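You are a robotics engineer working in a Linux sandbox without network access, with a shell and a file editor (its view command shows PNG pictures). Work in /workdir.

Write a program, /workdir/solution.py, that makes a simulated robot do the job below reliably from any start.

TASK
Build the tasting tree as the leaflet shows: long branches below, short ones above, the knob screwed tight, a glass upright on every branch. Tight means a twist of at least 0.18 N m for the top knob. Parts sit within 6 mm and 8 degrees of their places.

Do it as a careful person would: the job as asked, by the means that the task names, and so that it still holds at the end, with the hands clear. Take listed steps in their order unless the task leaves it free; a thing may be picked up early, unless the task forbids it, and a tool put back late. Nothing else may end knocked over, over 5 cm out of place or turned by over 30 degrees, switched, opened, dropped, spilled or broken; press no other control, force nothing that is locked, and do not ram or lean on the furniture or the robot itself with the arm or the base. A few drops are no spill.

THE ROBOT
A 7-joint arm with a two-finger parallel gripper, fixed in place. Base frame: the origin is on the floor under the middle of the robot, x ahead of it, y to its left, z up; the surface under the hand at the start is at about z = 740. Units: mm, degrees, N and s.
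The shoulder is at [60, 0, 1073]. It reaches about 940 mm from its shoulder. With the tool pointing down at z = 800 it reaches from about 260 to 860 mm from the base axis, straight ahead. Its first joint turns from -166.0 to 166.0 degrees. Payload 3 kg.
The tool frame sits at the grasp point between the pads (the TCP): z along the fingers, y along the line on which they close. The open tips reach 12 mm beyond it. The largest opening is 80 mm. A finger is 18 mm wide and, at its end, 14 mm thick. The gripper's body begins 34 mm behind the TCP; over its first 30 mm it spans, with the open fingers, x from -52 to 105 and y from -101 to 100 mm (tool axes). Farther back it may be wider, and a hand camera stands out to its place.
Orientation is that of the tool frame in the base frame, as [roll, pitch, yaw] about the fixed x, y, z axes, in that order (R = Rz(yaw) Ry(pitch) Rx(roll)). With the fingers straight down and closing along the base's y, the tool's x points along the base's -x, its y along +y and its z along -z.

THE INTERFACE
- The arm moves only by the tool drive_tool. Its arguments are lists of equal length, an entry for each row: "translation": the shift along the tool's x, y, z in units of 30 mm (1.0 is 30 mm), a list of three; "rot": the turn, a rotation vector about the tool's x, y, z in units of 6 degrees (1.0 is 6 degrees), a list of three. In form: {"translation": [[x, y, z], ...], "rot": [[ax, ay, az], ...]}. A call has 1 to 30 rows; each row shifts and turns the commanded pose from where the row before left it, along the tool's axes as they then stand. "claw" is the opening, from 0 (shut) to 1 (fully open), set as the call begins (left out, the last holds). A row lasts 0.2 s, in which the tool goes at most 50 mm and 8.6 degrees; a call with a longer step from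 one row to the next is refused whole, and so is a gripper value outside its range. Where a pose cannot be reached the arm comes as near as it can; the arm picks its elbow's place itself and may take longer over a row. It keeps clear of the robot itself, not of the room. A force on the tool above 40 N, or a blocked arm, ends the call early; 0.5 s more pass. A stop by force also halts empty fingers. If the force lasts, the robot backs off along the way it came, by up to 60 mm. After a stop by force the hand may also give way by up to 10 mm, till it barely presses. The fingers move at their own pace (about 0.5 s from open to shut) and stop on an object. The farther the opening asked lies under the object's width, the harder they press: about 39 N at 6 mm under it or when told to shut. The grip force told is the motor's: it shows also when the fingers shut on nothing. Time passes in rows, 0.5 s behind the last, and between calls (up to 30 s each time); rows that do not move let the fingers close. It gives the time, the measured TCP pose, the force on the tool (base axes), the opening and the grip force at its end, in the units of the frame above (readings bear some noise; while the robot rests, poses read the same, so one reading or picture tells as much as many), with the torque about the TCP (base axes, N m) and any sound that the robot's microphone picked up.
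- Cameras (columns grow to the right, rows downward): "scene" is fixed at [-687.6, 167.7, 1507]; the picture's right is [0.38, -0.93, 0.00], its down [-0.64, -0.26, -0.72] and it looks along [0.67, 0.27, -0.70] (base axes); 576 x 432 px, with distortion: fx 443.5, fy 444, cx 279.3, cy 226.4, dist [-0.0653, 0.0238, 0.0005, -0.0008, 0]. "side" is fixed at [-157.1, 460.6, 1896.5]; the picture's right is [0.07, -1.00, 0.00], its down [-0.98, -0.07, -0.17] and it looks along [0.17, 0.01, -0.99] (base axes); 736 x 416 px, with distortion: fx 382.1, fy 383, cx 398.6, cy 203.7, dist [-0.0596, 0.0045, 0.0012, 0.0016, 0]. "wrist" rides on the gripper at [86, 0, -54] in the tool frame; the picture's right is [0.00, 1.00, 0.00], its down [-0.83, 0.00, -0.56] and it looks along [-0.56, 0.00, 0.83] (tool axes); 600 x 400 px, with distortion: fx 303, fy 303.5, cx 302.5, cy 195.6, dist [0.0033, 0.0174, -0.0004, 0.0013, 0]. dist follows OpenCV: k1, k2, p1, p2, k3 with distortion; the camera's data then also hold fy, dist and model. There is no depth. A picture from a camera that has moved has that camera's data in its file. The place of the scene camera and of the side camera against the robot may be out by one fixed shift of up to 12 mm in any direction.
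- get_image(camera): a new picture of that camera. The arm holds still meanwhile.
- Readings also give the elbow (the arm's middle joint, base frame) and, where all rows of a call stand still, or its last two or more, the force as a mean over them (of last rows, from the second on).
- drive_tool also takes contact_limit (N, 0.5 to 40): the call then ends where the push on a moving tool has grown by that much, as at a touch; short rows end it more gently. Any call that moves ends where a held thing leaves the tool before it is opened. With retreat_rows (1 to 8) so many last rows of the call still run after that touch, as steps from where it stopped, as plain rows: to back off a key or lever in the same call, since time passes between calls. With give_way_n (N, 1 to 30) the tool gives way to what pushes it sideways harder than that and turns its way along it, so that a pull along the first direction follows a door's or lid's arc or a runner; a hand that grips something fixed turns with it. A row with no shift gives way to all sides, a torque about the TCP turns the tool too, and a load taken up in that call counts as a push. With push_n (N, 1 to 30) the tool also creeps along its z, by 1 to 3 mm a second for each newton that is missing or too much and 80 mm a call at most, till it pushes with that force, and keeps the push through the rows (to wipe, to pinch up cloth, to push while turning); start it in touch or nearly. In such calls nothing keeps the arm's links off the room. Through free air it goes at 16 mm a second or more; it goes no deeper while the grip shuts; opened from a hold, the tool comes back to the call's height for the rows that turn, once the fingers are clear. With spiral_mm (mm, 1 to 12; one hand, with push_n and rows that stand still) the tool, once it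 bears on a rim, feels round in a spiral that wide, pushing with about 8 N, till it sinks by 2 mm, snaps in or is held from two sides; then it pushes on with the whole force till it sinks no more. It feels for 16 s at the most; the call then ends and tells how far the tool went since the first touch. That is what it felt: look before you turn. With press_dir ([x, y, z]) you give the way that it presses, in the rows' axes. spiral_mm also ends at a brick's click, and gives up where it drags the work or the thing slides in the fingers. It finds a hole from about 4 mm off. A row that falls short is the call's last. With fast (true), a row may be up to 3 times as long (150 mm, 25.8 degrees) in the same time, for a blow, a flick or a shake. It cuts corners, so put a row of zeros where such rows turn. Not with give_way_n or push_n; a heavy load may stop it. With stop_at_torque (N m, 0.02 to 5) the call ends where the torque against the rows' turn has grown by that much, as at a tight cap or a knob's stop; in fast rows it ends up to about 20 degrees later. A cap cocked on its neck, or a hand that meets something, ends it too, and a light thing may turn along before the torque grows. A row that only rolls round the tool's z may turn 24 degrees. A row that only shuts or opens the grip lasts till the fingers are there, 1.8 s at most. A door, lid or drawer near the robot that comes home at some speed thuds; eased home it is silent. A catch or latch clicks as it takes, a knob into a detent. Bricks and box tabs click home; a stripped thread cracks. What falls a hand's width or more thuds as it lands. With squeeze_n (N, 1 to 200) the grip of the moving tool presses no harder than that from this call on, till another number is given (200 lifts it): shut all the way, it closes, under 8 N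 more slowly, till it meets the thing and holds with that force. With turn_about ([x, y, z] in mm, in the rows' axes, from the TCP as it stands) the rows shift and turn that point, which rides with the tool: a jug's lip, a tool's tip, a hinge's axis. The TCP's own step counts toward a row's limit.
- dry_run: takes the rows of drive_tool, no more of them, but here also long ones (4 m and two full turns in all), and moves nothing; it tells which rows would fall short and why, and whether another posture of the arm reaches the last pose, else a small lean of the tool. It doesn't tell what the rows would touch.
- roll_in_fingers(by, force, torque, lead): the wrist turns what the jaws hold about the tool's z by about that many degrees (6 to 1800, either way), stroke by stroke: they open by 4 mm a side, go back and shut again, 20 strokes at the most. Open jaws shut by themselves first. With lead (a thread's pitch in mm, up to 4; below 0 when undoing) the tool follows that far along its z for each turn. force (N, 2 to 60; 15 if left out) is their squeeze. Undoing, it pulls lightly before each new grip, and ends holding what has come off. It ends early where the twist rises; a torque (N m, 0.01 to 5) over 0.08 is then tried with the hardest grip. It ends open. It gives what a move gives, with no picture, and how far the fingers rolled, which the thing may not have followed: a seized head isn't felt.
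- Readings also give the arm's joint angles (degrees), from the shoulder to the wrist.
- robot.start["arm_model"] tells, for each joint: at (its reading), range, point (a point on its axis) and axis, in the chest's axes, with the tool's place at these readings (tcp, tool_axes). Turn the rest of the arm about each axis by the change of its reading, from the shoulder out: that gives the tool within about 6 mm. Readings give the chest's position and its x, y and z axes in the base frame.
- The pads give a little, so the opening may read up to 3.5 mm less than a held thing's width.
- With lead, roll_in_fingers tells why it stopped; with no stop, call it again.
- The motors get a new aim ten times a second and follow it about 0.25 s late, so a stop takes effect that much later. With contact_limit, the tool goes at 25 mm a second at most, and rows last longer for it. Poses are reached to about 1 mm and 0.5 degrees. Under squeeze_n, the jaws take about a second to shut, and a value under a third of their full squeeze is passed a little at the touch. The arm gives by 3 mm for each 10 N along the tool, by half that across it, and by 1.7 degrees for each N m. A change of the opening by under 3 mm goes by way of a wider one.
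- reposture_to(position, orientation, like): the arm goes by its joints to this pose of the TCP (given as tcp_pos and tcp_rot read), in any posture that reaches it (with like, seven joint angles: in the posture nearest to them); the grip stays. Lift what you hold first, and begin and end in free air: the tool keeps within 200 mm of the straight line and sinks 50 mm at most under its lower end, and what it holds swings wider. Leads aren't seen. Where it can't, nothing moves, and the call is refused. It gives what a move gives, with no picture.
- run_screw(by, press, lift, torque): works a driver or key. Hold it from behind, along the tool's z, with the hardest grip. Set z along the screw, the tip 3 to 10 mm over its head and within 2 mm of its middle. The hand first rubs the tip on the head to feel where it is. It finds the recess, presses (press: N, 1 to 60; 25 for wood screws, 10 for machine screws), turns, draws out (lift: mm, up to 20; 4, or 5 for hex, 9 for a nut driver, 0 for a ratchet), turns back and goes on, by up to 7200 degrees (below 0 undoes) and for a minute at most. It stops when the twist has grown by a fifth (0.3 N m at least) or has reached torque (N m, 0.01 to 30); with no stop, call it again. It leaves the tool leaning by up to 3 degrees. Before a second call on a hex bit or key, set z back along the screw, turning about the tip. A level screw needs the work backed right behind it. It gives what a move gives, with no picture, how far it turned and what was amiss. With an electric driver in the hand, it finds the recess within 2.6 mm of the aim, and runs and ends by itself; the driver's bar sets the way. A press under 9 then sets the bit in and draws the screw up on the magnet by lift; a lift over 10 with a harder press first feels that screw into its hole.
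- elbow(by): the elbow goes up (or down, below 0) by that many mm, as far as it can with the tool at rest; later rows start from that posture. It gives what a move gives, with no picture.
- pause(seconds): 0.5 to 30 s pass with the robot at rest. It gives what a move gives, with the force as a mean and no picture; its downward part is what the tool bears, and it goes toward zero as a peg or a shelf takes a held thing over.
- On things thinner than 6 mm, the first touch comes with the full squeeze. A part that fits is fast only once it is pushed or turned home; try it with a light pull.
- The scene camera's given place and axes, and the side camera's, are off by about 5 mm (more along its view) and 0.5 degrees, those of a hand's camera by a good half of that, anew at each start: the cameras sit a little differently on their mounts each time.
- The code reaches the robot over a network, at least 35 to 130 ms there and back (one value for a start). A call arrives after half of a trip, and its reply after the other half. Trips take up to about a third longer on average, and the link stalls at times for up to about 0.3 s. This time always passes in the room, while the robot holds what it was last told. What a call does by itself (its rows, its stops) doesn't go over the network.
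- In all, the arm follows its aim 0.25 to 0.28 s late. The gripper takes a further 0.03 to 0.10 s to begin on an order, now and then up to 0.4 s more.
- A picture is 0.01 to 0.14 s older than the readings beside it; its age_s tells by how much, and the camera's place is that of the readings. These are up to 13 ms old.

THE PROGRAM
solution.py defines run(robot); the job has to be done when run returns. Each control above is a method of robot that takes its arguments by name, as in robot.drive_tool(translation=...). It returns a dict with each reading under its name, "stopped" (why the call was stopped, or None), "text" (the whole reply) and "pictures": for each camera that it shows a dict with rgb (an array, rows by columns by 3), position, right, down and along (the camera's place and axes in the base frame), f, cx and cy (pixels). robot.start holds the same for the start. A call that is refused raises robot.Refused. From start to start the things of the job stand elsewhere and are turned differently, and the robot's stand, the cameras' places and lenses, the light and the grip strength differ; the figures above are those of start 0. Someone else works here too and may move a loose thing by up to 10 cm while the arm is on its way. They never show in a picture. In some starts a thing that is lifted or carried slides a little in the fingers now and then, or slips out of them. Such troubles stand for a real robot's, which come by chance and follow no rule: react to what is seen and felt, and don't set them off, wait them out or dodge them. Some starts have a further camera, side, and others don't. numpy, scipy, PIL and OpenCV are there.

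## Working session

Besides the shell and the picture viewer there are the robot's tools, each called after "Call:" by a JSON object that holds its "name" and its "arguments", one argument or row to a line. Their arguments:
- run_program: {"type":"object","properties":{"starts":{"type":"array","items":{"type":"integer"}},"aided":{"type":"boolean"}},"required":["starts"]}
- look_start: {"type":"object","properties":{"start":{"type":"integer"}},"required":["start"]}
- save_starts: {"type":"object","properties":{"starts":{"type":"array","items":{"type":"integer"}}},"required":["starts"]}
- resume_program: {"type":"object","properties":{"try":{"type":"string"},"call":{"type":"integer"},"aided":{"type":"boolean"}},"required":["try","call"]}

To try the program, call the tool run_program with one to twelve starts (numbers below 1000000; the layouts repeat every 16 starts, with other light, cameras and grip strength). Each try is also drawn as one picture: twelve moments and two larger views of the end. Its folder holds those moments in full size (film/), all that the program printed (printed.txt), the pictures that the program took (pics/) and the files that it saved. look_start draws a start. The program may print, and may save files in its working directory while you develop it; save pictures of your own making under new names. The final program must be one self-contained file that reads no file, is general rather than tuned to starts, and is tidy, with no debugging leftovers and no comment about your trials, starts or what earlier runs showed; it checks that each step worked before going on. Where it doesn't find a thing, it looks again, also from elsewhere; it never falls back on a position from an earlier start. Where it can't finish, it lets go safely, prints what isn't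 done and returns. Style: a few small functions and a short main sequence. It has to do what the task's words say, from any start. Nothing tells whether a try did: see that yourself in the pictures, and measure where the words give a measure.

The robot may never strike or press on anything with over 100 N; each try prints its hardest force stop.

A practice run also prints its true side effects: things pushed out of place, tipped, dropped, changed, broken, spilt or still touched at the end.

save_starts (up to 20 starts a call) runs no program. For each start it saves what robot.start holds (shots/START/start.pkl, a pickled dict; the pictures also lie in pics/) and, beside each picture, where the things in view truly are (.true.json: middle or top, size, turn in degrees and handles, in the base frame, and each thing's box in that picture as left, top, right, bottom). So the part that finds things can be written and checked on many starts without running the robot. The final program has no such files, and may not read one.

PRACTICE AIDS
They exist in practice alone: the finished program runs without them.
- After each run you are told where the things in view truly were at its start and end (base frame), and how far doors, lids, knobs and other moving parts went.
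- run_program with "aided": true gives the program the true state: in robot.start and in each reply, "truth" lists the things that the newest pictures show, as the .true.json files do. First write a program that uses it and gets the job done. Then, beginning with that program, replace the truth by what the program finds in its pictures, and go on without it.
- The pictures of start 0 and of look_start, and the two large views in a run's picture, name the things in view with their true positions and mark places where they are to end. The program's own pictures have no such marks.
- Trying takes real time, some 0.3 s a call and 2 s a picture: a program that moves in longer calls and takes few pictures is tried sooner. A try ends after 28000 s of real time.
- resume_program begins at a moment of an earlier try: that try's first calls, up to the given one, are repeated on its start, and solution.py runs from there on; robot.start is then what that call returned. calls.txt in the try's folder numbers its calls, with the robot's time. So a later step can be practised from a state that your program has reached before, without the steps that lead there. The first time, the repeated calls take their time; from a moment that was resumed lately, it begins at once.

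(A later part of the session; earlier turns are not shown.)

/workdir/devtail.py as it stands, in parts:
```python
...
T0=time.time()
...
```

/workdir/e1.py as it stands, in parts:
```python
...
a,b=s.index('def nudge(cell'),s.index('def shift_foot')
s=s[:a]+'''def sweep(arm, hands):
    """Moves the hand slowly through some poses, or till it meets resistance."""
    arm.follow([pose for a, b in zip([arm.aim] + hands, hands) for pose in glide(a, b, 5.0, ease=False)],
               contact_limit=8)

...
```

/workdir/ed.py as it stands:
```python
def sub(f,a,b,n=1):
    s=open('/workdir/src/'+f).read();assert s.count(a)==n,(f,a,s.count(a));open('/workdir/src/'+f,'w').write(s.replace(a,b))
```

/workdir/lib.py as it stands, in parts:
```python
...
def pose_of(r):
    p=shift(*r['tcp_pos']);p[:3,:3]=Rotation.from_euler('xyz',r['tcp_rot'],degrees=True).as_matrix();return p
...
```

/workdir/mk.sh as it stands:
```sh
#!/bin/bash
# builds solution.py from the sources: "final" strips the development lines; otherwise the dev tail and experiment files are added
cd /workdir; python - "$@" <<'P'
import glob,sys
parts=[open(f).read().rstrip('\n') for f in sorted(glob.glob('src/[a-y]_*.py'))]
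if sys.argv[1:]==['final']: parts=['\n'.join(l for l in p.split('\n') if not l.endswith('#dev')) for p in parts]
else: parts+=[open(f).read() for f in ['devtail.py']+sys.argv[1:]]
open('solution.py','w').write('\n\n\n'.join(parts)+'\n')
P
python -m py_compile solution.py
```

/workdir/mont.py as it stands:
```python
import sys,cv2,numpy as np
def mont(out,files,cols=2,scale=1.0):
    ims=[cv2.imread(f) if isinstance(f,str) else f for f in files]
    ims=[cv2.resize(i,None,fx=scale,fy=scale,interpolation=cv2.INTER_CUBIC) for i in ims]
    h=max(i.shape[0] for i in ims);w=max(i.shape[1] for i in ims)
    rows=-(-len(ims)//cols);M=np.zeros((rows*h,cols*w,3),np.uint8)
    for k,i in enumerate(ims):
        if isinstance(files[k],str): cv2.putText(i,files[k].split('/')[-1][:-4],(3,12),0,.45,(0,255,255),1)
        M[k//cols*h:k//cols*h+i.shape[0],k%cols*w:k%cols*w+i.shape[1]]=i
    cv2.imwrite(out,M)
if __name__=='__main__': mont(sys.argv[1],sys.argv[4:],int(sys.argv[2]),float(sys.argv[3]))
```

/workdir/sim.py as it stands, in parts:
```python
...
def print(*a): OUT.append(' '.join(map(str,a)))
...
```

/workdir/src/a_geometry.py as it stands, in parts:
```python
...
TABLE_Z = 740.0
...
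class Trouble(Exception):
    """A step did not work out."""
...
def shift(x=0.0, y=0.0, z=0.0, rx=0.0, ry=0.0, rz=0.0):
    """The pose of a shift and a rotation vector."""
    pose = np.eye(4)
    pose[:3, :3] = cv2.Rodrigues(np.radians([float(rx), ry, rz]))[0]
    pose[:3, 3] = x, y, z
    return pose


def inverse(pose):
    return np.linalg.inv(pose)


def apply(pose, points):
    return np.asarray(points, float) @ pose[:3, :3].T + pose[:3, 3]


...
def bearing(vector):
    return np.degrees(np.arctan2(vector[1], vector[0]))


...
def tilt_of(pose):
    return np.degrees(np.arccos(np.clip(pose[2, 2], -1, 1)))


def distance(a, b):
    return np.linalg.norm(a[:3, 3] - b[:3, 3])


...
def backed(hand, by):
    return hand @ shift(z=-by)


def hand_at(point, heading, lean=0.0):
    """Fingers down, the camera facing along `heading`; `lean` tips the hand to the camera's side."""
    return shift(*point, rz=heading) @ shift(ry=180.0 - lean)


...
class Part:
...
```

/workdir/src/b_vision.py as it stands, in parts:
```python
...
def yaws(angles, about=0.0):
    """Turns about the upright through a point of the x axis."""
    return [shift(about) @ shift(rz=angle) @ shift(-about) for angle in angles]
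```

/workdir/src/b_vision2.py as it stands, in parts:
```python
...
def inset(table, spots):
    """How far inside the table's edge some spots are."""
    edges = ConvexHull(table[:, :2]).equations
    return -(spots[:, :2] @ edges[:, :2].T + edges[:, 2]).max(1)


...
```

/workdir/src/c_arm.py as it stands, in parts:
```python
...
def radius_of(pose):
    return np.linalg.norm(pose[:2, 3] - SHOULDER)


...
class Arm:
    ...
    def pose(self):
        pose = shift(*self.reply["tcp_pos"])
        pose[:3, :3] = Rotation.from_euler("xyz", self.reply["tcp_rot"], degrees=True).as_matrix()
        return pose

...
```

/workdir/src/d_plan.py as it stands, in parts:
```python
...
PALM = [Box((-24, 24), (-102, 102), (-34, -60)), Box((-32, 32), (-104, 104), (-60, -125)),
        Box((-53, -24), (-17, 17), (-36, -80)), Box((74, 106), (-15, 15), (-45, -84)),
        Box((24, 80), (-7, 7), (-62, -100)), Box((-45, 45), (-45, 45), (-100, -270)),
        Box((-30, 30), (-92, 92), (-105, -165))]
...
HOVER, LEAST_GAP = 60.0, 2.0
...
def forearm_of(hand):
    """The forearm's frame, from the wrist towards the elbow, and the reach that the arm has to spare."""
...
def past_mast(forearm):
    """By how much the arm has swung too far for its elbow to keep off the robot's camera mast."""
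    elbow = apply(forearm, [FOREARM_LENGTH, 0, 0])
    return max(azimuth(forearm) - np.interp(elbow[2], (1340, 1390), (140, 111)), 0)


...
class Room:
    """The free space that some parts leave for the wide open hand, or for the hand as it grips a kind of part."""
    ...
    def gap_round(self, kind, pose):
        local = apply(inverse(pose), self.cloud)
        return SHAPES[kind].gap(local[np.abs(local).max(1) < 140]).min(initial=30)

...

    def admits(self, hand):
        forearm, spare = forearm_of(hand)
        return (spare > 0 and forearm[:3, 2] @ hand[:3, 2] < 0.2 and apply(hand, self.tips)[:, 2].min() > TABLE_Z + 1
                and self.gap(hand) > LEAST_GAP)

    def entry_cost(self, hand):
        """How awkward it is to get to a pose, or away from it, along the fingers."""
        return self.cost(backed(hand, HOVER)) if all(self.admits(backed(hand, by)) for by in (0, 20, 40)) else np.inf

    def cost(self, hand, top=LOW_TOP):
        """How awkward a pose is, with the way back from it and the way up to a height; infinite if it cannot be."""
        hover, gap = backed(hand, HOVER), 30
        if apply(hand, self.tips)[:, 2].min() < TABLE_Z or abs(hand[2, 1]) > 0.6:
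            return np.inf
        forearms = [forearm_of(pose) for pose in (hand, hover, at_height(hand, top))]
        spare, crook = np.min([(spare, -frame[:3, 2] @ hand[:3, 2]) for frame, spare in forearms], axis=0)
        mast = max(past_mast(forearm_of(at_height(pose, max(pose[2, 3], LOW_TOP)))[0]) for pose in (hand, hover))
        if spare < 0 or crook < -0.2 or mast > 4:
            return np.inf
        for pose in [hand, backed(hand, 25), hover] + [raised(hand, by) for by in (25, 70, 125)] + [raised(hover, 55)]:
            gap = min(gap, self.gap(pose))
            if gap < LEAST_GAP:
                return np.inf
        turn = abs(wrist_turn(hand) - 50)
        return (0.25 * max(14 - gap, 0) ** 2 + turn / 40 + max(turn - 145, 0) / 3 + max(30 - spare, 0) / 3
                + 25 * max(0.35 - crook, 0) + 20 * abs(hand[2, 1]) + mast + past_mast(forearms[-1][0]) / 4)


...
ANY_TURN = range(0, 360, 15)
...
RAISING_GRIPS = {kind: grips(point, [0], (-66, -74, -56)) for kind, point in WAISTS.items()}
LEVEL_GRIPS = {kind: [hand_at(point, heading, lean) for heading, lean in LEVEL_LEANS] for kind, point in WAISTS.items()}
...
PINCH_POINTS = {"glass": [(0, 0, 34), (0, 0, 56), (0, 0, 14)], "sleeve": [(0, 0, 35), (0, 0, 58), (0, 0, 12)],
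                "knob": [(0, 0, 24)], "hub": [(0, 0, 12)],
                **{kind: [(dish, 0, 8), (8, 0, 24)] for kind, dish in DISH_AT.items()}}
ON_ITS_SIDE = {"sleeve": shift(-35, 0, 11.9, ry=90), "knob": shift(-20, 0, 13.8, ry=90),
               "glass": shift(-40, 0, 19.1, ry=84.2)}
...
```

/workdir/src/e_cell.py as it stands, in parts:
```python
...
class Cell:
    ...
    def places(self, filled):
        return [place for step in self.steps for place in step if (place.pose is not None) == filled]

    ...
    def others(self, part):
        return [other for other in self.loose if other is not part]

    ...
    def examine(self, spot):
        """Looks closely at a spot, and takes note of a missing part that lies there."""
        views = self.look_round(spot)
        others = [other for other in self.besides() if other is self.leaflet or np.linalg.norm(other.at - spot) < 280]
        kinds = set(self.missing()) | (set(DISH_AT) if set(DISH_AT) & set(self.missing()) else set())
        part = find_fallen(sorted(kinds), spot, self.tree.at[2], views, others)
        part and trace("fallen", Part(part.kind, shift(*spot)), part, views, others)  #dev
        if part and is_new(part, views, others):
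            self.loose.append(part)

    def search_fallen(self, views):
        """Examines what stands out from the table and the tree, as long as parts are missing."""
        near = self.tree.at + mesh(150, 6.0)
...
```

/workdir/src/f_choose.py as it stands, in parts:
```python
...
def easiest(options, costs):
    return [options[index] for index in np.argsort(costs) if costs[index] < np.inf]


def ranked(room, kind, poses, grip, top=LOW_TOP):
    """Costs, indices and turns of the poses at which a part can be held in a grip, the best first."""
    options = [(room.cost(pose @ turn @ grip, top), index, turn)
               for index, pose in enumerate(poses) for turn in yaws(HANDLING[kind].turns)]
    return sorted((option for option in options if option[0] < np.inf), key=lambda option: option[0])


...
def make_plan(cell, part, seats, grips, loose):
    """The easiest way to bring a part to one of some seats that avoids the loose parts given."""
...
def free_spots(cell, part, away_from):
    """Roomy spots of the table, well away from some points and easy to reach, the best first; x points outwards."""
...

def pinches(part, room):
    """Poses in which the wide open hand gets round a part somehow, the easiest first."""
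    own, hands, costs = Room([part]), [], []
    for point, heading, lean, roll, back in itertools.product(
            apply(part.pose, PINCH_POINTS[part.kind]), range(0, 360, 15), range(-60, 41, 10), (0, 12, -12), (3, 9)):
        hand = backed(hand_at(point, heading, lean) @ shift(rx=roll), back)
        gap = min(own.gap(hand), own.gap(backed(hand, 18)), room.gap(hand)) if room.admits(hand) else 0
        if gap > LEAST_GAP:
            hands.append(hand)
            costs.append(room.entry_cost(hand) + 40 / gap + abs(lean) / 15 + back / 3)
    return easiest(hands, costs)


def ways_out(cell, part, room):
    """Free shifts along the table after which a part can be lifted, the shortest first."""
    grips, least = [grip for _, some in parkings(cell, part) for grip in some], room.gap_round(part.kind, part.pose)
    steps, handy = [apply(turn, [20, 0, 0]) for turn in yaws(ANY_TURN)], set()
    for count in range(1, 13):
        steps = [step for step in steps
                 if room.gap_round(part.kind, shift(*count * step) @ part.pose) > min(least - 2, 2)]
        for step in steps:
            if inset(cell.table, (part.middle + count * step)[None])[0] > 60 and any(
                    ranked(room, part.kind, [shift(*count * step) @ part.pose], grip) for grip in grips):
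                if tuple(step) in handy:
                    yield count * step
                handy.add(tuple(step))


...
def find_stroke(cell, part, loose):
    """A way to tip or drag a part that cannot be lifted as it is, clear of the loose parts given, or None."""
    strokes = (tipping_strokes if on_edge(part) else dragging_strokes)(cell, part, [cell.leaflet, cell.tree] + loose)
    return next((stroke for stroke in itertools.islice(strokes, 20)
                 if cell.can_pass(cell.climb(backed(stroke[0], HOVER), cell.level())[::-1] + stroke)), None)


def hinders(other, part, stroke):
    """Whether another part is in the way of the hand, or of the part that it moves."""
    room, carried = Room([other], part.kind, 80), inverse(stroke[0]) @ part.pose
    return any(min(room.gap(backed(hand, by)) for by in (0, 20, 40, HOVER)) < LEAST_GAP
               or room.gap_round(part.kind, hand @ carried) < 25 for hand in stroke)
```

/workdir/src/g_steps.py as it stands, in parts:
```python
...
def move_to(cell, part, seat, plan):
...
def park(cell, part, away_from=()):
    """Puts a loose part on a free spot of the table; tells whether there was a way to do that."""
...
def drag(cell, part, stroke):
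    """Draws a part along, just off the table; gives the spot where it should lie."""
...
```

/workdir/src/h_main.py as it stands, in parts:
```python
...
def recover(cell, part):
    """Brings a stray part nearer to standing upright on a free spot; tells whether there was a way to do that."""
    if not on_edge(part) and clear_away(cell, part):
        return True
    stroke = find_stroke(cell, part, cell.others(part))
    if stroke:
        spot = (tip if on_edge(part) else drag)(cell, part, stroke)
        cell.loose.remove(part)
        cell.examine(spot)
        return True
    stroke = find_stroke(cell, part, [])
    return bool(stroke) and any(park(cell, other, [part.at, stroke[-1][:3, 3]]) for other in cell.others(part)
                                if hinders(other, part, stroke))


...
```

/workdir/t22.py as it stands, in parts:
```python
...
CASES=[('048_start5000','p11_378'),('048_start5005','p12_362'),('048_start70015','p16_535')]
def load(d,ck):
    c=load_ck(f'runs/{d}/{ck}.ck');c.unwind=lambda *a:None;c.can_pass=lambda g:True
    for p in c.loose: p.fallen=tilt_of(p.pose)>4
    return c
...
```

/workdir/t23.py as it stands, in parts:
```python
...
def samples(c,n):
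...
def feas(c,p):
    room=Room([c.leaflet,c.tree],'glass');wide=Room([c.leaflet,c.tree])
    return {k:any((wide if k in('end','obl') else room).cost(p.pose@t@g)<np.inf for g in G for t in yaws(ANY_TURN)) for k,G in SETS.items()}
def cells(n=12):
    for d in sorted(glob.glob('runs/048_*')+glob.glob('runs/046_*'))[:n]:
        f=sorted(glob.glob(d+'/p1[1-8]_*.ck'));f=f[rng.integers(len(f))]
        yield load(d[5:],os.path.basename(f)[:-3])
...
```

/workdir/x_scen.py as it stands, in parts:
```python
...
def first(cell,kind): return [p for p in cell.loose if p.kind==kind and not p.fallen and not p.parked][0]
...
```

Call:
{"name": "run_program", "arguments": {
  "starts": [0,2,4,6]
}}

```text
start 0: the program ran to its end; ended at 497 s after 174 calls; force stops 0; side effects: none; picture: runs/050_start0/film.png
truly, at the start (base frame, mm): tree foot middle [26.0, 573.0, 827.0], turned -9.0 degrees; trunk sleeve middle [222.0, 544.0, 775.0], turned -141.0 degrees; upper hub middle [28.0, 370.0, 752.0], turned 48.0 degrees; long branch middle [-280.0, 357.0, 755.0], turned 168.0 degrees; tasting glass middle [429.0, 474.0, 774.0], turned 180.0 degrees; long branch middle [-292.0, 569.0, 755.0], turned -83.0 degrees; tasting glass middle [556.0, 566.0, 774.0], turned 154.0 degrees; long branch middle [-275.0, 724.0, 755.0], turned -81.0 degrees; tasting glass middle [345.0, 373.0, 774.0], turned -39.0 degrees; long branch middle [-403.0, 580.0, 755.0], turned -53.0 degrees; tasting glass middle [220.0, 620.0, 774.0], turned 71.0 degrees; short branch middle [-164.0, 416.0, 755.0], turned 65.0 degrees; tasting glass middle [247.0, 411.0, 774.0], turned 111.0 degrees; short branch middle [-60.0, 400.0, 755.0], turned 95.0 degrees; tasting glass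 middle [155.0, 401.0, 774.0], turned -8.0 degrees; short branch middle [-133.0, 529.0, 755.0], turned -163.0 degrees
truly, at the end (base frame, mm): tree foot middle [26.0, 573.0, 827.0], turned -9.0 degrees; trunk sleeve middle [460.0, 497.0, 775.0], turned -150.0 degrees; upper hub middle [87.0, 353.0, 752.0], turned 48.0 degrees; long branch middle [-280.0, 357.0, 755.0], turned 168.0 degrees; tasting glass middle [462.0, 380.0, 774.0], turned 175.0 degrees; long branch middle [-292.0, 569.0, 755.0], turned -83.0 degrees; tasting glass middle [556.0, 566.0, 774.0], turned 154.0 degrees; long branch middle [-275.0, 724.0, 755.0], turned -81.0 degrees; tasting glass middle [345.0, 373.0, 774.0], turned -39.0 degrees; long branch middle [-403.0, 580.0, 755.0], turned -53.0 degrees; tasting glass middle [220.0, 620.0, 774.0], turned 71.0 degrees; short branch middle [-164.0, 416.0, 755.0], turned 65.0 degrees; tasting glass middle [247.0, 411.0, 774.0], turned 111.0 degrees; short branch middle [-60.0, 400.0, 755.0], turned 95.0 degrees; tasting glass middle [155.0, 401.0, 774.0], turned -8.0 degrees; short branch middle [-133.0, 529.0, 755.0], turned -163.0 degrees

start 2: the program ran to its end; ended at 627 s after 233 calls; force stops 0; side effects: none; picture: runs/050_start2/film.png
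truly, at the start (base frame, mm): tree foot middle [479.0, 417.0, 827.0], turned -136.0 degrees; trunk sleeve middle [319.0, 453.0, 775.0], turned 158.0 degrees; upper hub middle [352.0, 356.0, 752.0], turned 38.0 degrees; long branch middle [74.0, 587.0, 755.0], turned 11.0 degrees; tasting glass middle [501.0, 184.0, 774.0], turned 151.0 degrees; long branch middle [165.0, 651.0, 755.0], turned 129.0 degrees; tasting glass middle [562.0, 104.0, 774.0], turned 148.0 degrees; long branch middle [243.0, 691.0, 755.0], turned 131.0 degrees; tasting glass middle [815.0, 50.0, 774.0], turned -164.0 degrees; long branch middle [394.0, 789.0, 755.0], turned 104.0 degrees; tasting glass middle [552.0, 261.0, 774.0], turned -105.0 degrees; short branch middle [463.0, 637.0, 755.0], turned 79.0 degrees; tasting glass middle [721.0, 256.0, 774.0], turned 140.0 degrees; short branch middle [217.0, 481.0, 755.0], turned 118.0 degrees; tasting glass middle [684.0, 36.0, 774.0], turned -157.0 degrees; short branch middle [287.0, 546.0, 755.0], turned -50.0 degrees
truly, at the end (base frame, mm): tree foot middle [479.0, 417.0, 827.0], turned -136.0 degrees; trunk sleeve middle [319.0, 452.0, 775.0], turned 166.0 degrees; upper hub middle [672.0, 73.0, 752.0], turned 12.0 degrees; long branch middle [74.0, 587.0, 755.0], turned 11.0 degrees; tasting glass middle [501.0, 184.0, 774.0], turned 151.0 degrees; long branch middle [165.0, 651.0, 755.0], turned 129.0 degrees; tasting glass middle [562.0, 104.0, 774.0], turned 148.0 degrees; long branch middle [243.0, 691.0, 755.0], turned 131.0 degrees; tasting glass middle [815.0, 50.0, 774.0], turned -164.0 degrees; long branch middle [394.0, 789.0, 755.0], turned 104.0 degrees; tasting glass middle [552.0, 261.0, 774.0], turned -105.0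 degrees; short branch middle [463.0, 637.0, 755.0], turned 79.0 degrees; tasting glass middle [721.0, 256.0, 774.0], turned 140.0 degrees; short branch middle [217.0, 481.0, 755.0], turned 118.0 degrees; tasting glass middle [0.0, 719.0, 774.0], turned -142.0 degrees; short branch middle [287.0, 546.0, 755.0], turned -50.0 degrees

start 4: the program ran to its end; ended at 785 s after 292 calls; force stops 0; side effects: none; picture: runs/050_start4/film.png
truly, at the start (base frame, mm): tree foot middle [191.0, 512.0, 827.0], turned -179.0 degrees; trunk sleeve middle [55.0, 425.0, 775.0], turned -85.0 degrees; upper hub middle [331.0, 389.0, 752.0], turned 179.0 degrees; long branch middle [-260.0, 418.0, 755.0], turned 13.0 degrees; tasting glass middle [383.0, 564.0, 774.0], turned 139.0 degrees; long branch middle [-274.0, 512.0, 755.0], turned 172.0 degrees; tasting glass middle [514.0, 552.0, 774.0], turned -35.0 degrees; long branch middle [-355.0, 664.0, 755.0], turned 112.0 degrees; tasting glass middle [554.0, 738.0, 774.0], turned -82.0 degrees; long branch middle [-253.0, 668.0, 755.0], turned -74.0 degrees; tasting glass middle [-13.0, 735.0, 774.0], turned 10.0 degrees; short branch middle [-71.0, 411.0, 755.0], turned 171.0 degrees; tasting glass middle [462.0, 686.0, 774.0], turned -101.0 degrees; short branch middle [-20.0, 562.0, 755.0], turned -94.0 degrees; tasting glass middle [410.0, 463.0, 774.0], turned 158.0 degrees; short branch middle [-120.0, 507.0, 755.0], turned 156.0 degrees
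truly, at the end (base frame, mm): tree foot middle [191.0, 512.0, 827.0], turned -179.0 degrees; trunk sleeve middle [-220.0, 539.0, 775.0], turned 80.0 degrees; upper hub middle [575.0, 521.0, 752.0], turned -136.0 degrees; long branch middle [542.0, 439.0, 755.0], turned -47.0 degrees; tasting glass middle [383.0, 564.0, 774.0], turned 139.0 degrees; long branch middle [458.0, 502.0, 755.0], turned 171.0 degrees; tasting glass middle [513.0, 552.0, 774.0], turned -36.0 degrees; long branch middle [-355.0, 664.0, 755.0], turned 112.0 degrees; tasting glass middle [554.0, 738.0, 774.0], turned -82.0 degrees; long branch middle [-253.0, 668.0, 755.0], turned -74.0 degrees; tasting glass middle [-13.0, 735.0, 774.0], turned 10.0 degrees; short branch middle [-71.0, 411.0, 755.0], turned 171.0 degrees; tasting glass middle [462.0, 686.0, 774.0], turned -101.0 degrees; short branch middle [-20.0, 562.0, 755.0], turned -94.0 degrees; tasting glass middle [637.0, 440.0, 774.0], turned 104.0 degrees; short branch middle [-109.0, 500.0, 755.0], turned 166.0 degrees

start 6: the program ran to its end; ended at 846 s after 324 calls; force stops 0; side effects: none; picture: runs/050_start6/film.png
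truly, at the start (base frame, mm): tree foot middle [100.0, 503.0, 827.0], turned 0.0 degrees; trunk sleeve middle [112.0, 363.0, 775.0], turned -108.0 degrees; upper hub middle [362.0, 301.0, 752.0], turned -134.0 degrees; long branch middle [-239.0, 340.0, 755.0], turned -163.0 degrees; tasting glass middle [443.0, 667.0, 774.0], turned -119.0 degrees; long branch middle [-196.0, 429.0, 755.0], turned 172.0 degrees; tasting glass middle [194.0, 639.0, 774.0], turned -18.0 degrees; long branch middle [-277.0, 512.0, 755.0], turned -174.0 degrees; tasting glass middle [247.0, 490.0, 774.0], turned -146.0 degrees; long branch middle [-248.0, 602.0, 755.0], turned -180.0 degrees; tasting glass middle [499.0, 506.0, 774.0], turned -50.0 degrees; short branch middle [-41.0, 335.0, 755.0], turned -103.0 degrees; tasting glass middle [578.0, 354.0, 774.0], turned 17.0 degrees; short branch middle [-140.0, 536.0, 755.0], turned 77.0 degrees; tasting glass middle [376.0, 522.0, 774.0], turned 1.0 degrees; short branch middle [-228.0, 717.0, 755.0], turned -176.0 degrees
truly, at the end (base frame, mm): tree foot middle [100.0, 503.0, 827.0], turned 0.0 degrees; trunk sleeve middle [561.0, 381.0, 775.0], turned -120.0 degrees; upper hub middle [296.0, 318.0, 752.0], turned -135.0 degrees; long branch middle [-239.0, 340.0, 755.0], turned -163.0 degrees; tasting glass middle [443.0, 667.0, 774.0], turned -119.0 degrees; long branch middle [-196.0, 429.0, 755.0], turned 172.0 degrees; tasting glass middle [194.0, 639.0, 774.0], turned -18.0 degrees; long branch middle [-277.0, 512.0, 755.0], turned -174.0 degrees; tasting glass middle [247.0, 490.0, 774.0], turned -146.0 degrees; long branch middle [-248.0, 602.0, 755.0], turned -180.0 degrees; tasting glass middle [421.0, 339.0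, 774.0], turned -58.0 degrees; short branch middle [-41.0, 335.0, 755.0], turned -103.0 degrees; tasting glass middle [-138.0, 659.0, 774.0], turned 79.0 degrees; short branch middle [-140.0, 536.0, 755.0], turned 77.0 degrees; tasting glass middle [376.0, 522.0, 774.0], turned 1.0 degrees; short branch middle [-228.0, 717.0, 755.0], turned -176.0 degrees
```

```bash
cd /workdir; cat > dr.sh <<'EOF'
for d in runs/$1_*; do echo "== $d"; grep -E "^DRAG|^Setback|^CASE|^no |^nudged|^pinched|^Moving" $d/printed.txt | sed -E 's/^(pinched|nudged) t [0-9.]* F (\[[^]]*\]) w ([0-9.]*) g [0-9.]* \[[^]]*\]/\1 \3/; s/ to a free spot//' | tr '\n' ' ' | sed 's/  */ /g; s/pinched/\n/g; s/nudged//g' ; echo; grep STATE $d/printed.txt | tail -1; done
EOF
bash dr.sh 050
```

```text
== runs/050_start0
CASE ('glass', 4, 1) Moving a glass. 
 51.0  51.0 DRAG glass [ 8. 4. 35.] y.axis -0.98 tilt 30 own 3.1 moved 71 -> (19, 85, -9) 
 54.4  53.7 DRAG glass [-9. -1. 54.] y.axis 0.3 tilt 20 own 11.4 moved 69 -> (2, 84, 3) 
 55.3  55.3 DRAG glass [-3. 1. 35.] y.axis -0.96 tilt 20 own 2.0 moved 70 -> (13, 84, -7) 
 43.3  43.3 DRAG glass [-9. -2. 35.] y.axis 0.59 tilt 16 own 2.8 moved 71 -> (8, 84, 33) Moving a glass. CASE ('knob', 2, 1) Moving a knob. no part CASE ('hub', 1, 0) Moving a hub. Setback the hub is not where it was CASE ('sleeve', 2, 1) Moving a sleeve. no part 
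STATE [] {} real 493
== runs/050_start2
CASE ('glass', 4, 1) Moving a glass. 
 52.2  52.0 DRAG glass [ 8. 5. 34.] y.axis 0.99 tilt 32 own 4.4 moved 70 -> MISSING 
 53.3  53.3 DRAG glass [-3. 1. 56.] y.axis -0.4 tilt 16 own 9.4 moved 70 -> (13, 85, 4) 
 51.8  51.8 DRAG glass [-8. -3. 35.] y.axis -1.0 tilt 20 own 4.3 moved 71 -> (20, 86, -9) 
 56.1  55.4 DRAG glass [-8. 3. 55.] y.axis -0.59 tilt 23 own 5.7 moved 69 -> (7, 86, -7) Moving a glass. CASE ('knob', 2, 1) Moving a knob. no part CASE ('hub', 1, 0) Moving a hub. 
 58.5  58.5 DRAG hub [ 0. -0. 15.] y.axis 0.0 tilt 0 own 10.4 moved 68 -> (1, 0, 0) CASE ('sleeve', 2, 1) Moving a sleeve. Setback a move was stopped: stopped in row 8: the held thing left the tool; the commanded pose is now the measured one 
STATE [] {} real 693
== runs/050_start4
CASE ('glass', 4, 1) Moving a glass. 
 51.5  51.5 DRAG glass [ 9. 0. 35.] y.axis 0.99 tilt 0 own 3.4 moved 69 -> MISSING 
 54.8  53.4 DRAG glass [-3. 0. 57.] y.axis 0.5 tilt 16 own 8.4 moved 69 -> (8, 84, -10) 
 71.7  71.5 DRAG glass [-9. -0. 33.] y.axis -0.99 tilt 12 own 3.7 moved 70 -> (2, 84, 0) 
 16.2  13.7 row 24: the force on the tool changed b DRAG glass [-8. -0. 59.] y.axis 0.7 tilt 16 own 2.1 moved 72 -> (33, 84, 4) Moving a glass. CASE ('knob', 2, 1) Moving a knob. no part CASE ('hub', 1, 0) Moving a hub. 
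 58.4  58.4 DRAG hub [-2. -0. 21.] y.axis 0.0 tilt 10 own 10.4 moved 69 -> (0, 0, 0) CASE ('sleeve', 2, 1) Moving a sleeve. no stroke 
 21.8  21.8 DRAG sleeve [ 3. 0. 35.] y.axis -0.82 tilt 0 own 5.0 moved 70 -> (2, 90, 125) Moving a long branch. Moving a long branch. Moving a sleeve. 
STATE [] {} real 996
== runs/050_start6
CASE ('glass', 4, 1) Moving a glass. 
 50.9  51.0 DRAG glass [ 8. 4. 36.] y.axis 0.97 tilt 30 own 2.4 moved 69 -> (22, 85, -4) 
 42.4  42.4 DRAG glass [-9. 1. 13.] y.axis 0.47 tilt 10 own 8.8 moved 70 -> (13, 84, -18) 
 54.0  54.0 DRAG glass [-3. -0. 34.] y.axis 0.99 tilt 12 own 4.5 moved 71 -> (5, 84, 5) 
 54.1  54.1 DRAG glass [-9. -1. 55.] y.axis 0.48 tilt 16 own 9.7 moved 69 -> (6, 84, -8) Moving a glass. Setback the hand met something on its way to the glass CASE ('knob', 2, 1) Moving a knob. no part CASE ('hub', 1, 0) Moving a hub. Setback the hub is not where it was CASE ('sleeve', 2, 1) Moving a sleeve. 
 71.3  71.4 DRAG sleeve [ 3. -1. 35.] y.axis 0.99 tilt 10 own 4.0 moved 71 -> (2, 90, 0) 
 21.6  21.6 DRAG sleeve [-9. 1. 36.] y.axis -0.81 tilt 10 own 5.0 moved 68 -> (4, 90, -126) Moving a glass. Moving a sleeve. Moving a glass. Moving a sleeve. 
STATE [] {} real 1054
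```

```bash
cd /workdir; grep -v "^$" runs/050_start6/printed.txt | grep -B6 -A1 "met something" | cut -c1-170; python - <<'EOF'
exec(open('lib.py').read())
L=devlog.load('runs/050_start6')
for i,(n,k,r) in enumerate(L):
    if isinstance(r,dict) and r.get('stopped') and k.get('contact_limit')==4:
        for j in (i-2,i):
            r=L[j][2];h=pose_of(r);print(j,r['clock'],r['tcp_pos'],'tilt',180-tilt_of(h),'x.z',h[2,0],'roll',h[2,1],r['wrist_force'],r['torque'],r['joint angles'],r['stopped'],len(L[j][1].get('rot',[])))
        room=Room([Part('glass',np.eye(4))],'glass');print('palm',[apply(h,b.corners)[:,2].min().round() for b in PALM],'tips',apply(h,room.tips)[:,2].min());print(r['text'][:600])
EOF
```

```text
nudged t 286.2 F [-0.3  0.5  1. ] w 54.1 g 18.3 [-1.41  0.91  0.71  0.08 -0.18 -0.14]  
  fallen glass #14 [-13.89  41.75  -4.69  49.27  73.65 -54.38] 0.72/431
DRAG glass [-9. -1. 55.] y.axis 0.48 tilt 16 own 9.7 moved 69 -> (6, 84, -8)
  unwind [ 74.  -7. -35. 122.  -5.  63. -42.] 325.1 [ 40.  -6.  -2. 122.  -0.  63. -45.] 326.9
Moving a glass to a free spot.
  refit glass #15 [ 0.19 -0.35 -0.92 -0.   -0.   -0.  ] 0.74/128
Setback the hand met something on its way to the glass
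  refit foot #16 [1.   0.25 0.   0.   0.   0.7 ] 0.72/1546
108 330.8 [601.6, 420.4, 821.7] tilt 18.379163175085495 x.z -0.1736481776669303 roll 0.2631784246642597 [0.1, -0.1, 0.2] [0.02, 0.02, -0.01] [32.7, 49.2, 2.5, 80.0, 13.1, 63.9, -82.2] None 16
110 334.4 [587.0, 426.5, 765.9] tilt 17.885954348366198 x.z -0.1684893795650026 roll 0.2567801978823458 [0.5, 0.1, -0.1] [-0.01, -0.03, 0.01] [33.5, 53.4, 3.2, 81.5, 12.9, 57.7, -82.0] stopped in row 14: the force on the tool changed by as much as was asked; the commanded pose now lies on the row's line, as far along as the tool got 14
palm [np.float64(768.0), np.float64(791.0), np.float64(800.0), np.float64(787.0), np.float64(810.0), np.float64(842.0), np.float64(837.0)] tips 740.1245490309817
clock: 334.4
tcp_pos: [587.0, 426.5, 765.9]
tcp_rot: [164.9, 9.7, -71.7]
wrist_force: [0.5, 0.1, -0.1]
torque: [-0.01, -0.03, 0.01]
gripper_width: 70.0
gripper_force: 0.1
joint angles: [33.5, 53.4, 3.2, 81.5, 12.9, 57.7, -82.0]
elbow: [309.2, 173.2, 1196.3]
joints allow a turn about the tool's z of: [220.0, -150.0]
chest position: [-0.1, -0.0, 1073.0]
chest axes: [[1.0, 0.0, 0.0], [0.0, 1.0, 0.0], [0.0, 0.0, 1.0]]
stopped in row 14: the force on the tool changed by as much as was asked; the commanded pose now lies on the row's line, as far along as the tool got
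```

```bash
cd /workdir; cat > e1.py <<'EOF'
from ed import sub
sub('d_plan.py','''        hover, gap = backed(hand, HOVER), 30
        if apply(hand, self.tips)[:, 2].min() < TABLE_Z or abs(hand[2, 1]) > 0.6:''','''        hover, gap = backed(hand, HOVER), 5 + 3 * self.tip_height(hand)
        if self.tip_height(hand) < 0 or abs(hand[2, 1]) > 0.6:''')
sub('d_plan.py','''    def admits(self, hand):
        forearm, spare = forearm_of(hand)
        return (spare > 0 and forearm[:3, 2] @ hand[:3, 2] < 0.2 and apply(hand, self.tips)[:, 2].min() > TABLE_Z + 1
                and self.gap(hand) > LEAST_GAP)
''','''    def tip_height(self, hand):
        return apply(hand, self.tips)[:, 2].min() - TABLE_Z

    def admits(self, hand):
        forearm, spare = forearm_of(hand)
        return (spare > 0 and forearm[:3, 2] @ hand[:3, 2] < 0.2
                and self.tip_height(hand) > LEAST_GAP and self.gap(hand) > LEAST_GAP)
''')
s=open('src/f_choose.py').read()
a,b=s.index('def pinches'),s.index('def ways_out')
s=s[:a]+'''def hands_round(part):
    """Poses of the hand across a part or along it; along a glass the pads have to meet the top of its rim."""
    for point, heading, lean, roll in itertools.product(
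            apply(part.pose, PINCH_POINTS[part.kind]), ANY_TURN, range(-60, 41, 10), (0, 12, -12)):
        hand = hand_at(point, bearing(part.pose[:3, 1]) + heading, lean) @ shift(rx=roll)
        along = abs(hand[:3, 1] @ part.pose[:3, 2])
        if not 0.55 < along < 0.9:
            yield from (backed(hand, by) for by in ((17, 22) if along > 0.9 and part.kind == "glass" else (3, 9)))


def pinches(part, room):
    """Poses in which the wide open hand gets round a part somehow, the easiest first."""
    own, hands = Room([part]), list(filter(room.admits, hands_round(part)))
    gaps = [min(own.gap(hand), own.gap(backed(hand, 18)), room.gap(hand)) for hand in hands]
    return easiest(hands, [room.entry_cost(hand) + 40 / gap + 10 * hand[2, 2] if gap > LEAST_GAP else np.inf
                           for hand, gap in zip(hands, gaps)])


'''+s[b:]
open('src/f_choose.py','w').write(s)
sub('e_cell.py','''        """Looks closely at a spot, and takes note of a missing part that lies there."""''','''        """Looks closely at a spot; takes note of a missing part that lies there, and tells whether one does."""''')
sub('e_cell.py','''            self.loose.append(part)

    def search_fallen''','''            self.loose.append(part)
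        return part in self.loose

    def search_fallen''')
sub('h_main.py','''        cell.examine(spot)
''','''        if not cell.examine(spot):
            raise Trouble("the %s did not stay where it was left" % part.kind)
''')
EOF
python e1.py; cat > t26.py <<'EOF'
exec(open('t23.py').read().split("if __name__=='__main__':\n    for d,ck")[0])
def desc(p,s):
    if not s: return None
    g=inverse(p.pose)@s[0];return f"{g[:3,3].round()} y.axis {g[2,1]:.2f} tilt {180-tilt_of(s[0]):.0f} roll {s[0][2,1]:.2f} len {distance(s[0],s[-1]):.0f} own {Room([p]).gap(s[0]):.1f}"
if __name__=='__main__':
    for d,ck in CASES:
        c=load(d,ck);p=[p for p in c.loose if p.fallen][0]
        for loose in ([],c.others(p)):
            t=time.time();s=find_stroke(c,p,loose);print(d,desc(p,s),round(time.time()-t,1),s and [o.kind for o in c.others(p) if hinders(o,p,s)])
    R=collections.Counter();T=[]
    for c in cells(16):
        for p in samples(c,8):
            f=feas(c,p);near=np.linalg.norm((p.middle-c.tree.at)[:2])<150
            if f['raise'] or f['level']: R[near,'direct']+=1;continue
            t=time.time();s=find_stroke(c,p,[]);T.append(time.time()-t);R[near,'drag' if s else 'none']+=1
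    print(sorted(R.items()),np.percentile(T,[50,90,100]))
EOF
python t26.py
```

```text
048_start5000 [-7.  2.  9.] y.axis -0.12 tilt 41 roll 0.16 len 80 own 17.3 6.0 ['glass']
048_start5000 [-22.  -0.  36.] y.axis 1.00 tilt 0 roll 0.00 len 80 own 4.6 6.2 []
048_start5005 [-8.  3. 12.] y.axis 0.30 tilt 23 roll -0.20 len 60 own 12.7 8.5 ['glass']
048_start5005 [-8.  3. 12.] y.axis 0.30 tilt 23 roll -0.20 len 80 own 12.7 8.5 []
048_start70015 [-20.  -8.  38.] y.axis -0.94 tilt 23 roll 0.20 len 60 own 2.2 3.8 []
048_start70015 [-20.  -8.  38.] y.axis -0.94 tilt 23 roll 0.20 len 60 own 2.2 3.9 []
[((np.False_, 'direct'), 61), ((np.False_, 'drag'), 26), ((np.False_, 'none'), 6), ((np.True_, 'direct'), 4), ((np.True_, 'drag'), 24), ((np.True_, 'none'), 7)] [6.17 8.41 9.8 ]
```

```bash
cd /workdir; python - <<'EOF'
from ed import sub
sub('d_plan.py','''        hover, gap = backed(hand, HOVER), 5 + 3 * self.tip_height(hand)
        if self.tip_height(hand) < 0 or''','''        hover, gap, low = backed(hand, HOVER), 30, self.tip_height(hand)
        if low < 0 or''')
sub('d_plan.py','''        return (0.25 * max(14 - gap, 0) ** 2 + turn / 40 + max(turn - 145, 0) / 3 + max(30 - spare, 0) / 3
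                + 25 * max(0.35 - crook, 0) + 20 * abs(hand[2, 1]) + mast + past_mast(forearms[-1][0]) / 4)''','''        return (0.25 * max(14 - gap, 0) ** 2 + 6 * max(3 - low, 0) + 20 * abs(hand[2, 1])
                + turn / 40 + max(turn - 145, 0) / 3 + max(30 - spare, 0) / 3 + 25 * max(0.35 - crook, 0)
                + mast + past_mast(forearms[-1][0]) / 4)''')
EOF
cat > x_hard.py <<'EOF'
import random
_advance,_run=advance,run
TODO=[]
def hard_place(cell,glass):
    things=[cell.leaflet,cell.tree]+cell.others(glass);room=Room([cell.leaflet,cell.tree],'glass');n=0
    for _ in range(400):
        base=shift(*cell.tree.at,rz=random.uniform(0,360))@shift(random.uniform(105,270),rz=random.uniform(0,360))
        p=Part('glass',base@ON_ITS_SIDE['glass']);p.fallen=True;l=apply(inverse(cell.leaflet.pose),base[:3,3])
        if l[0]>0 or Room(things).gap_round('glass',p.pose)<3 or inset(cell.table,base[None,:3,3])[0]<70: continue
        if any(ranked(room,'glass',[p.pose],g) for g in RAISING_GRIPS['glass']+LEVEL_GRIPS['glass']): continue
        s=find_stroke(cell,p,cell.others(glass));n+=1
        if s: yield p,s
        if n>6: return
def strand(cell):
    for g in [p for p in cell.loose if p.kind=='glass']:
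        for again in (0,1):
            seats=[s@t@ON_ITS_SIDE['glass'] for s in free_spots(cell,g,())[:2] for t in yaws(range(0,360,30))]
            plan=make_plan(cell,g,seats,RAISING_GRIPS['glass'],cell.others(g))
            if plan or again or len(cell.loose)>2 or not park(cell,g): break
        if plan: break
    else: print('no lay');return
    move_to(cell,g,seats[plan.index]@plan.turn,plan)
    for p,s in hard_place(cell,g):
        E=shift(*(s[-1]-s[0])[:3,3])@p.pose
        plan=make_plan(cell,g,[E],LEVEL_GRIPS['glass'],cell.others(g))
        if not plan: continue
        move_to(cell,g,E@plan.turn,plan);q=inverse(p.pose)@s[0]
        print('HARD r',round(radius_of(shift(*p.middle))),'tree',round(np.linalg.norm((p.middle-cell.tree.at)[:2])),'leaf',apply(inverse(cell.leaflet.pose),p.middle)[:2].round(),q[:3,3].round(),'y.axis',q[2,1].round(2),'tilt',round(180-tilt_of(s[0])))
        drag(cell,g,s[::-1]);cell.doubted=None;raise Trouble('injected')
    raise Trouble('no hard place')
def advance(cell):
    n=len(cell.places(True))
    if n in TODO and time.time()-T0<1700: TODO.remove(n);strand(cell)
    _advance(cell)
def run(robot):
    random.seed(robot.start['pictures']['wrist']['f']);TODO[:]=[random.choice([13,14,15]),random.choice([16,17])]
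    _run(robot);print('\n'*3000)
EOF
./mk.sh x_hard.py
```

```text
(no output)
```

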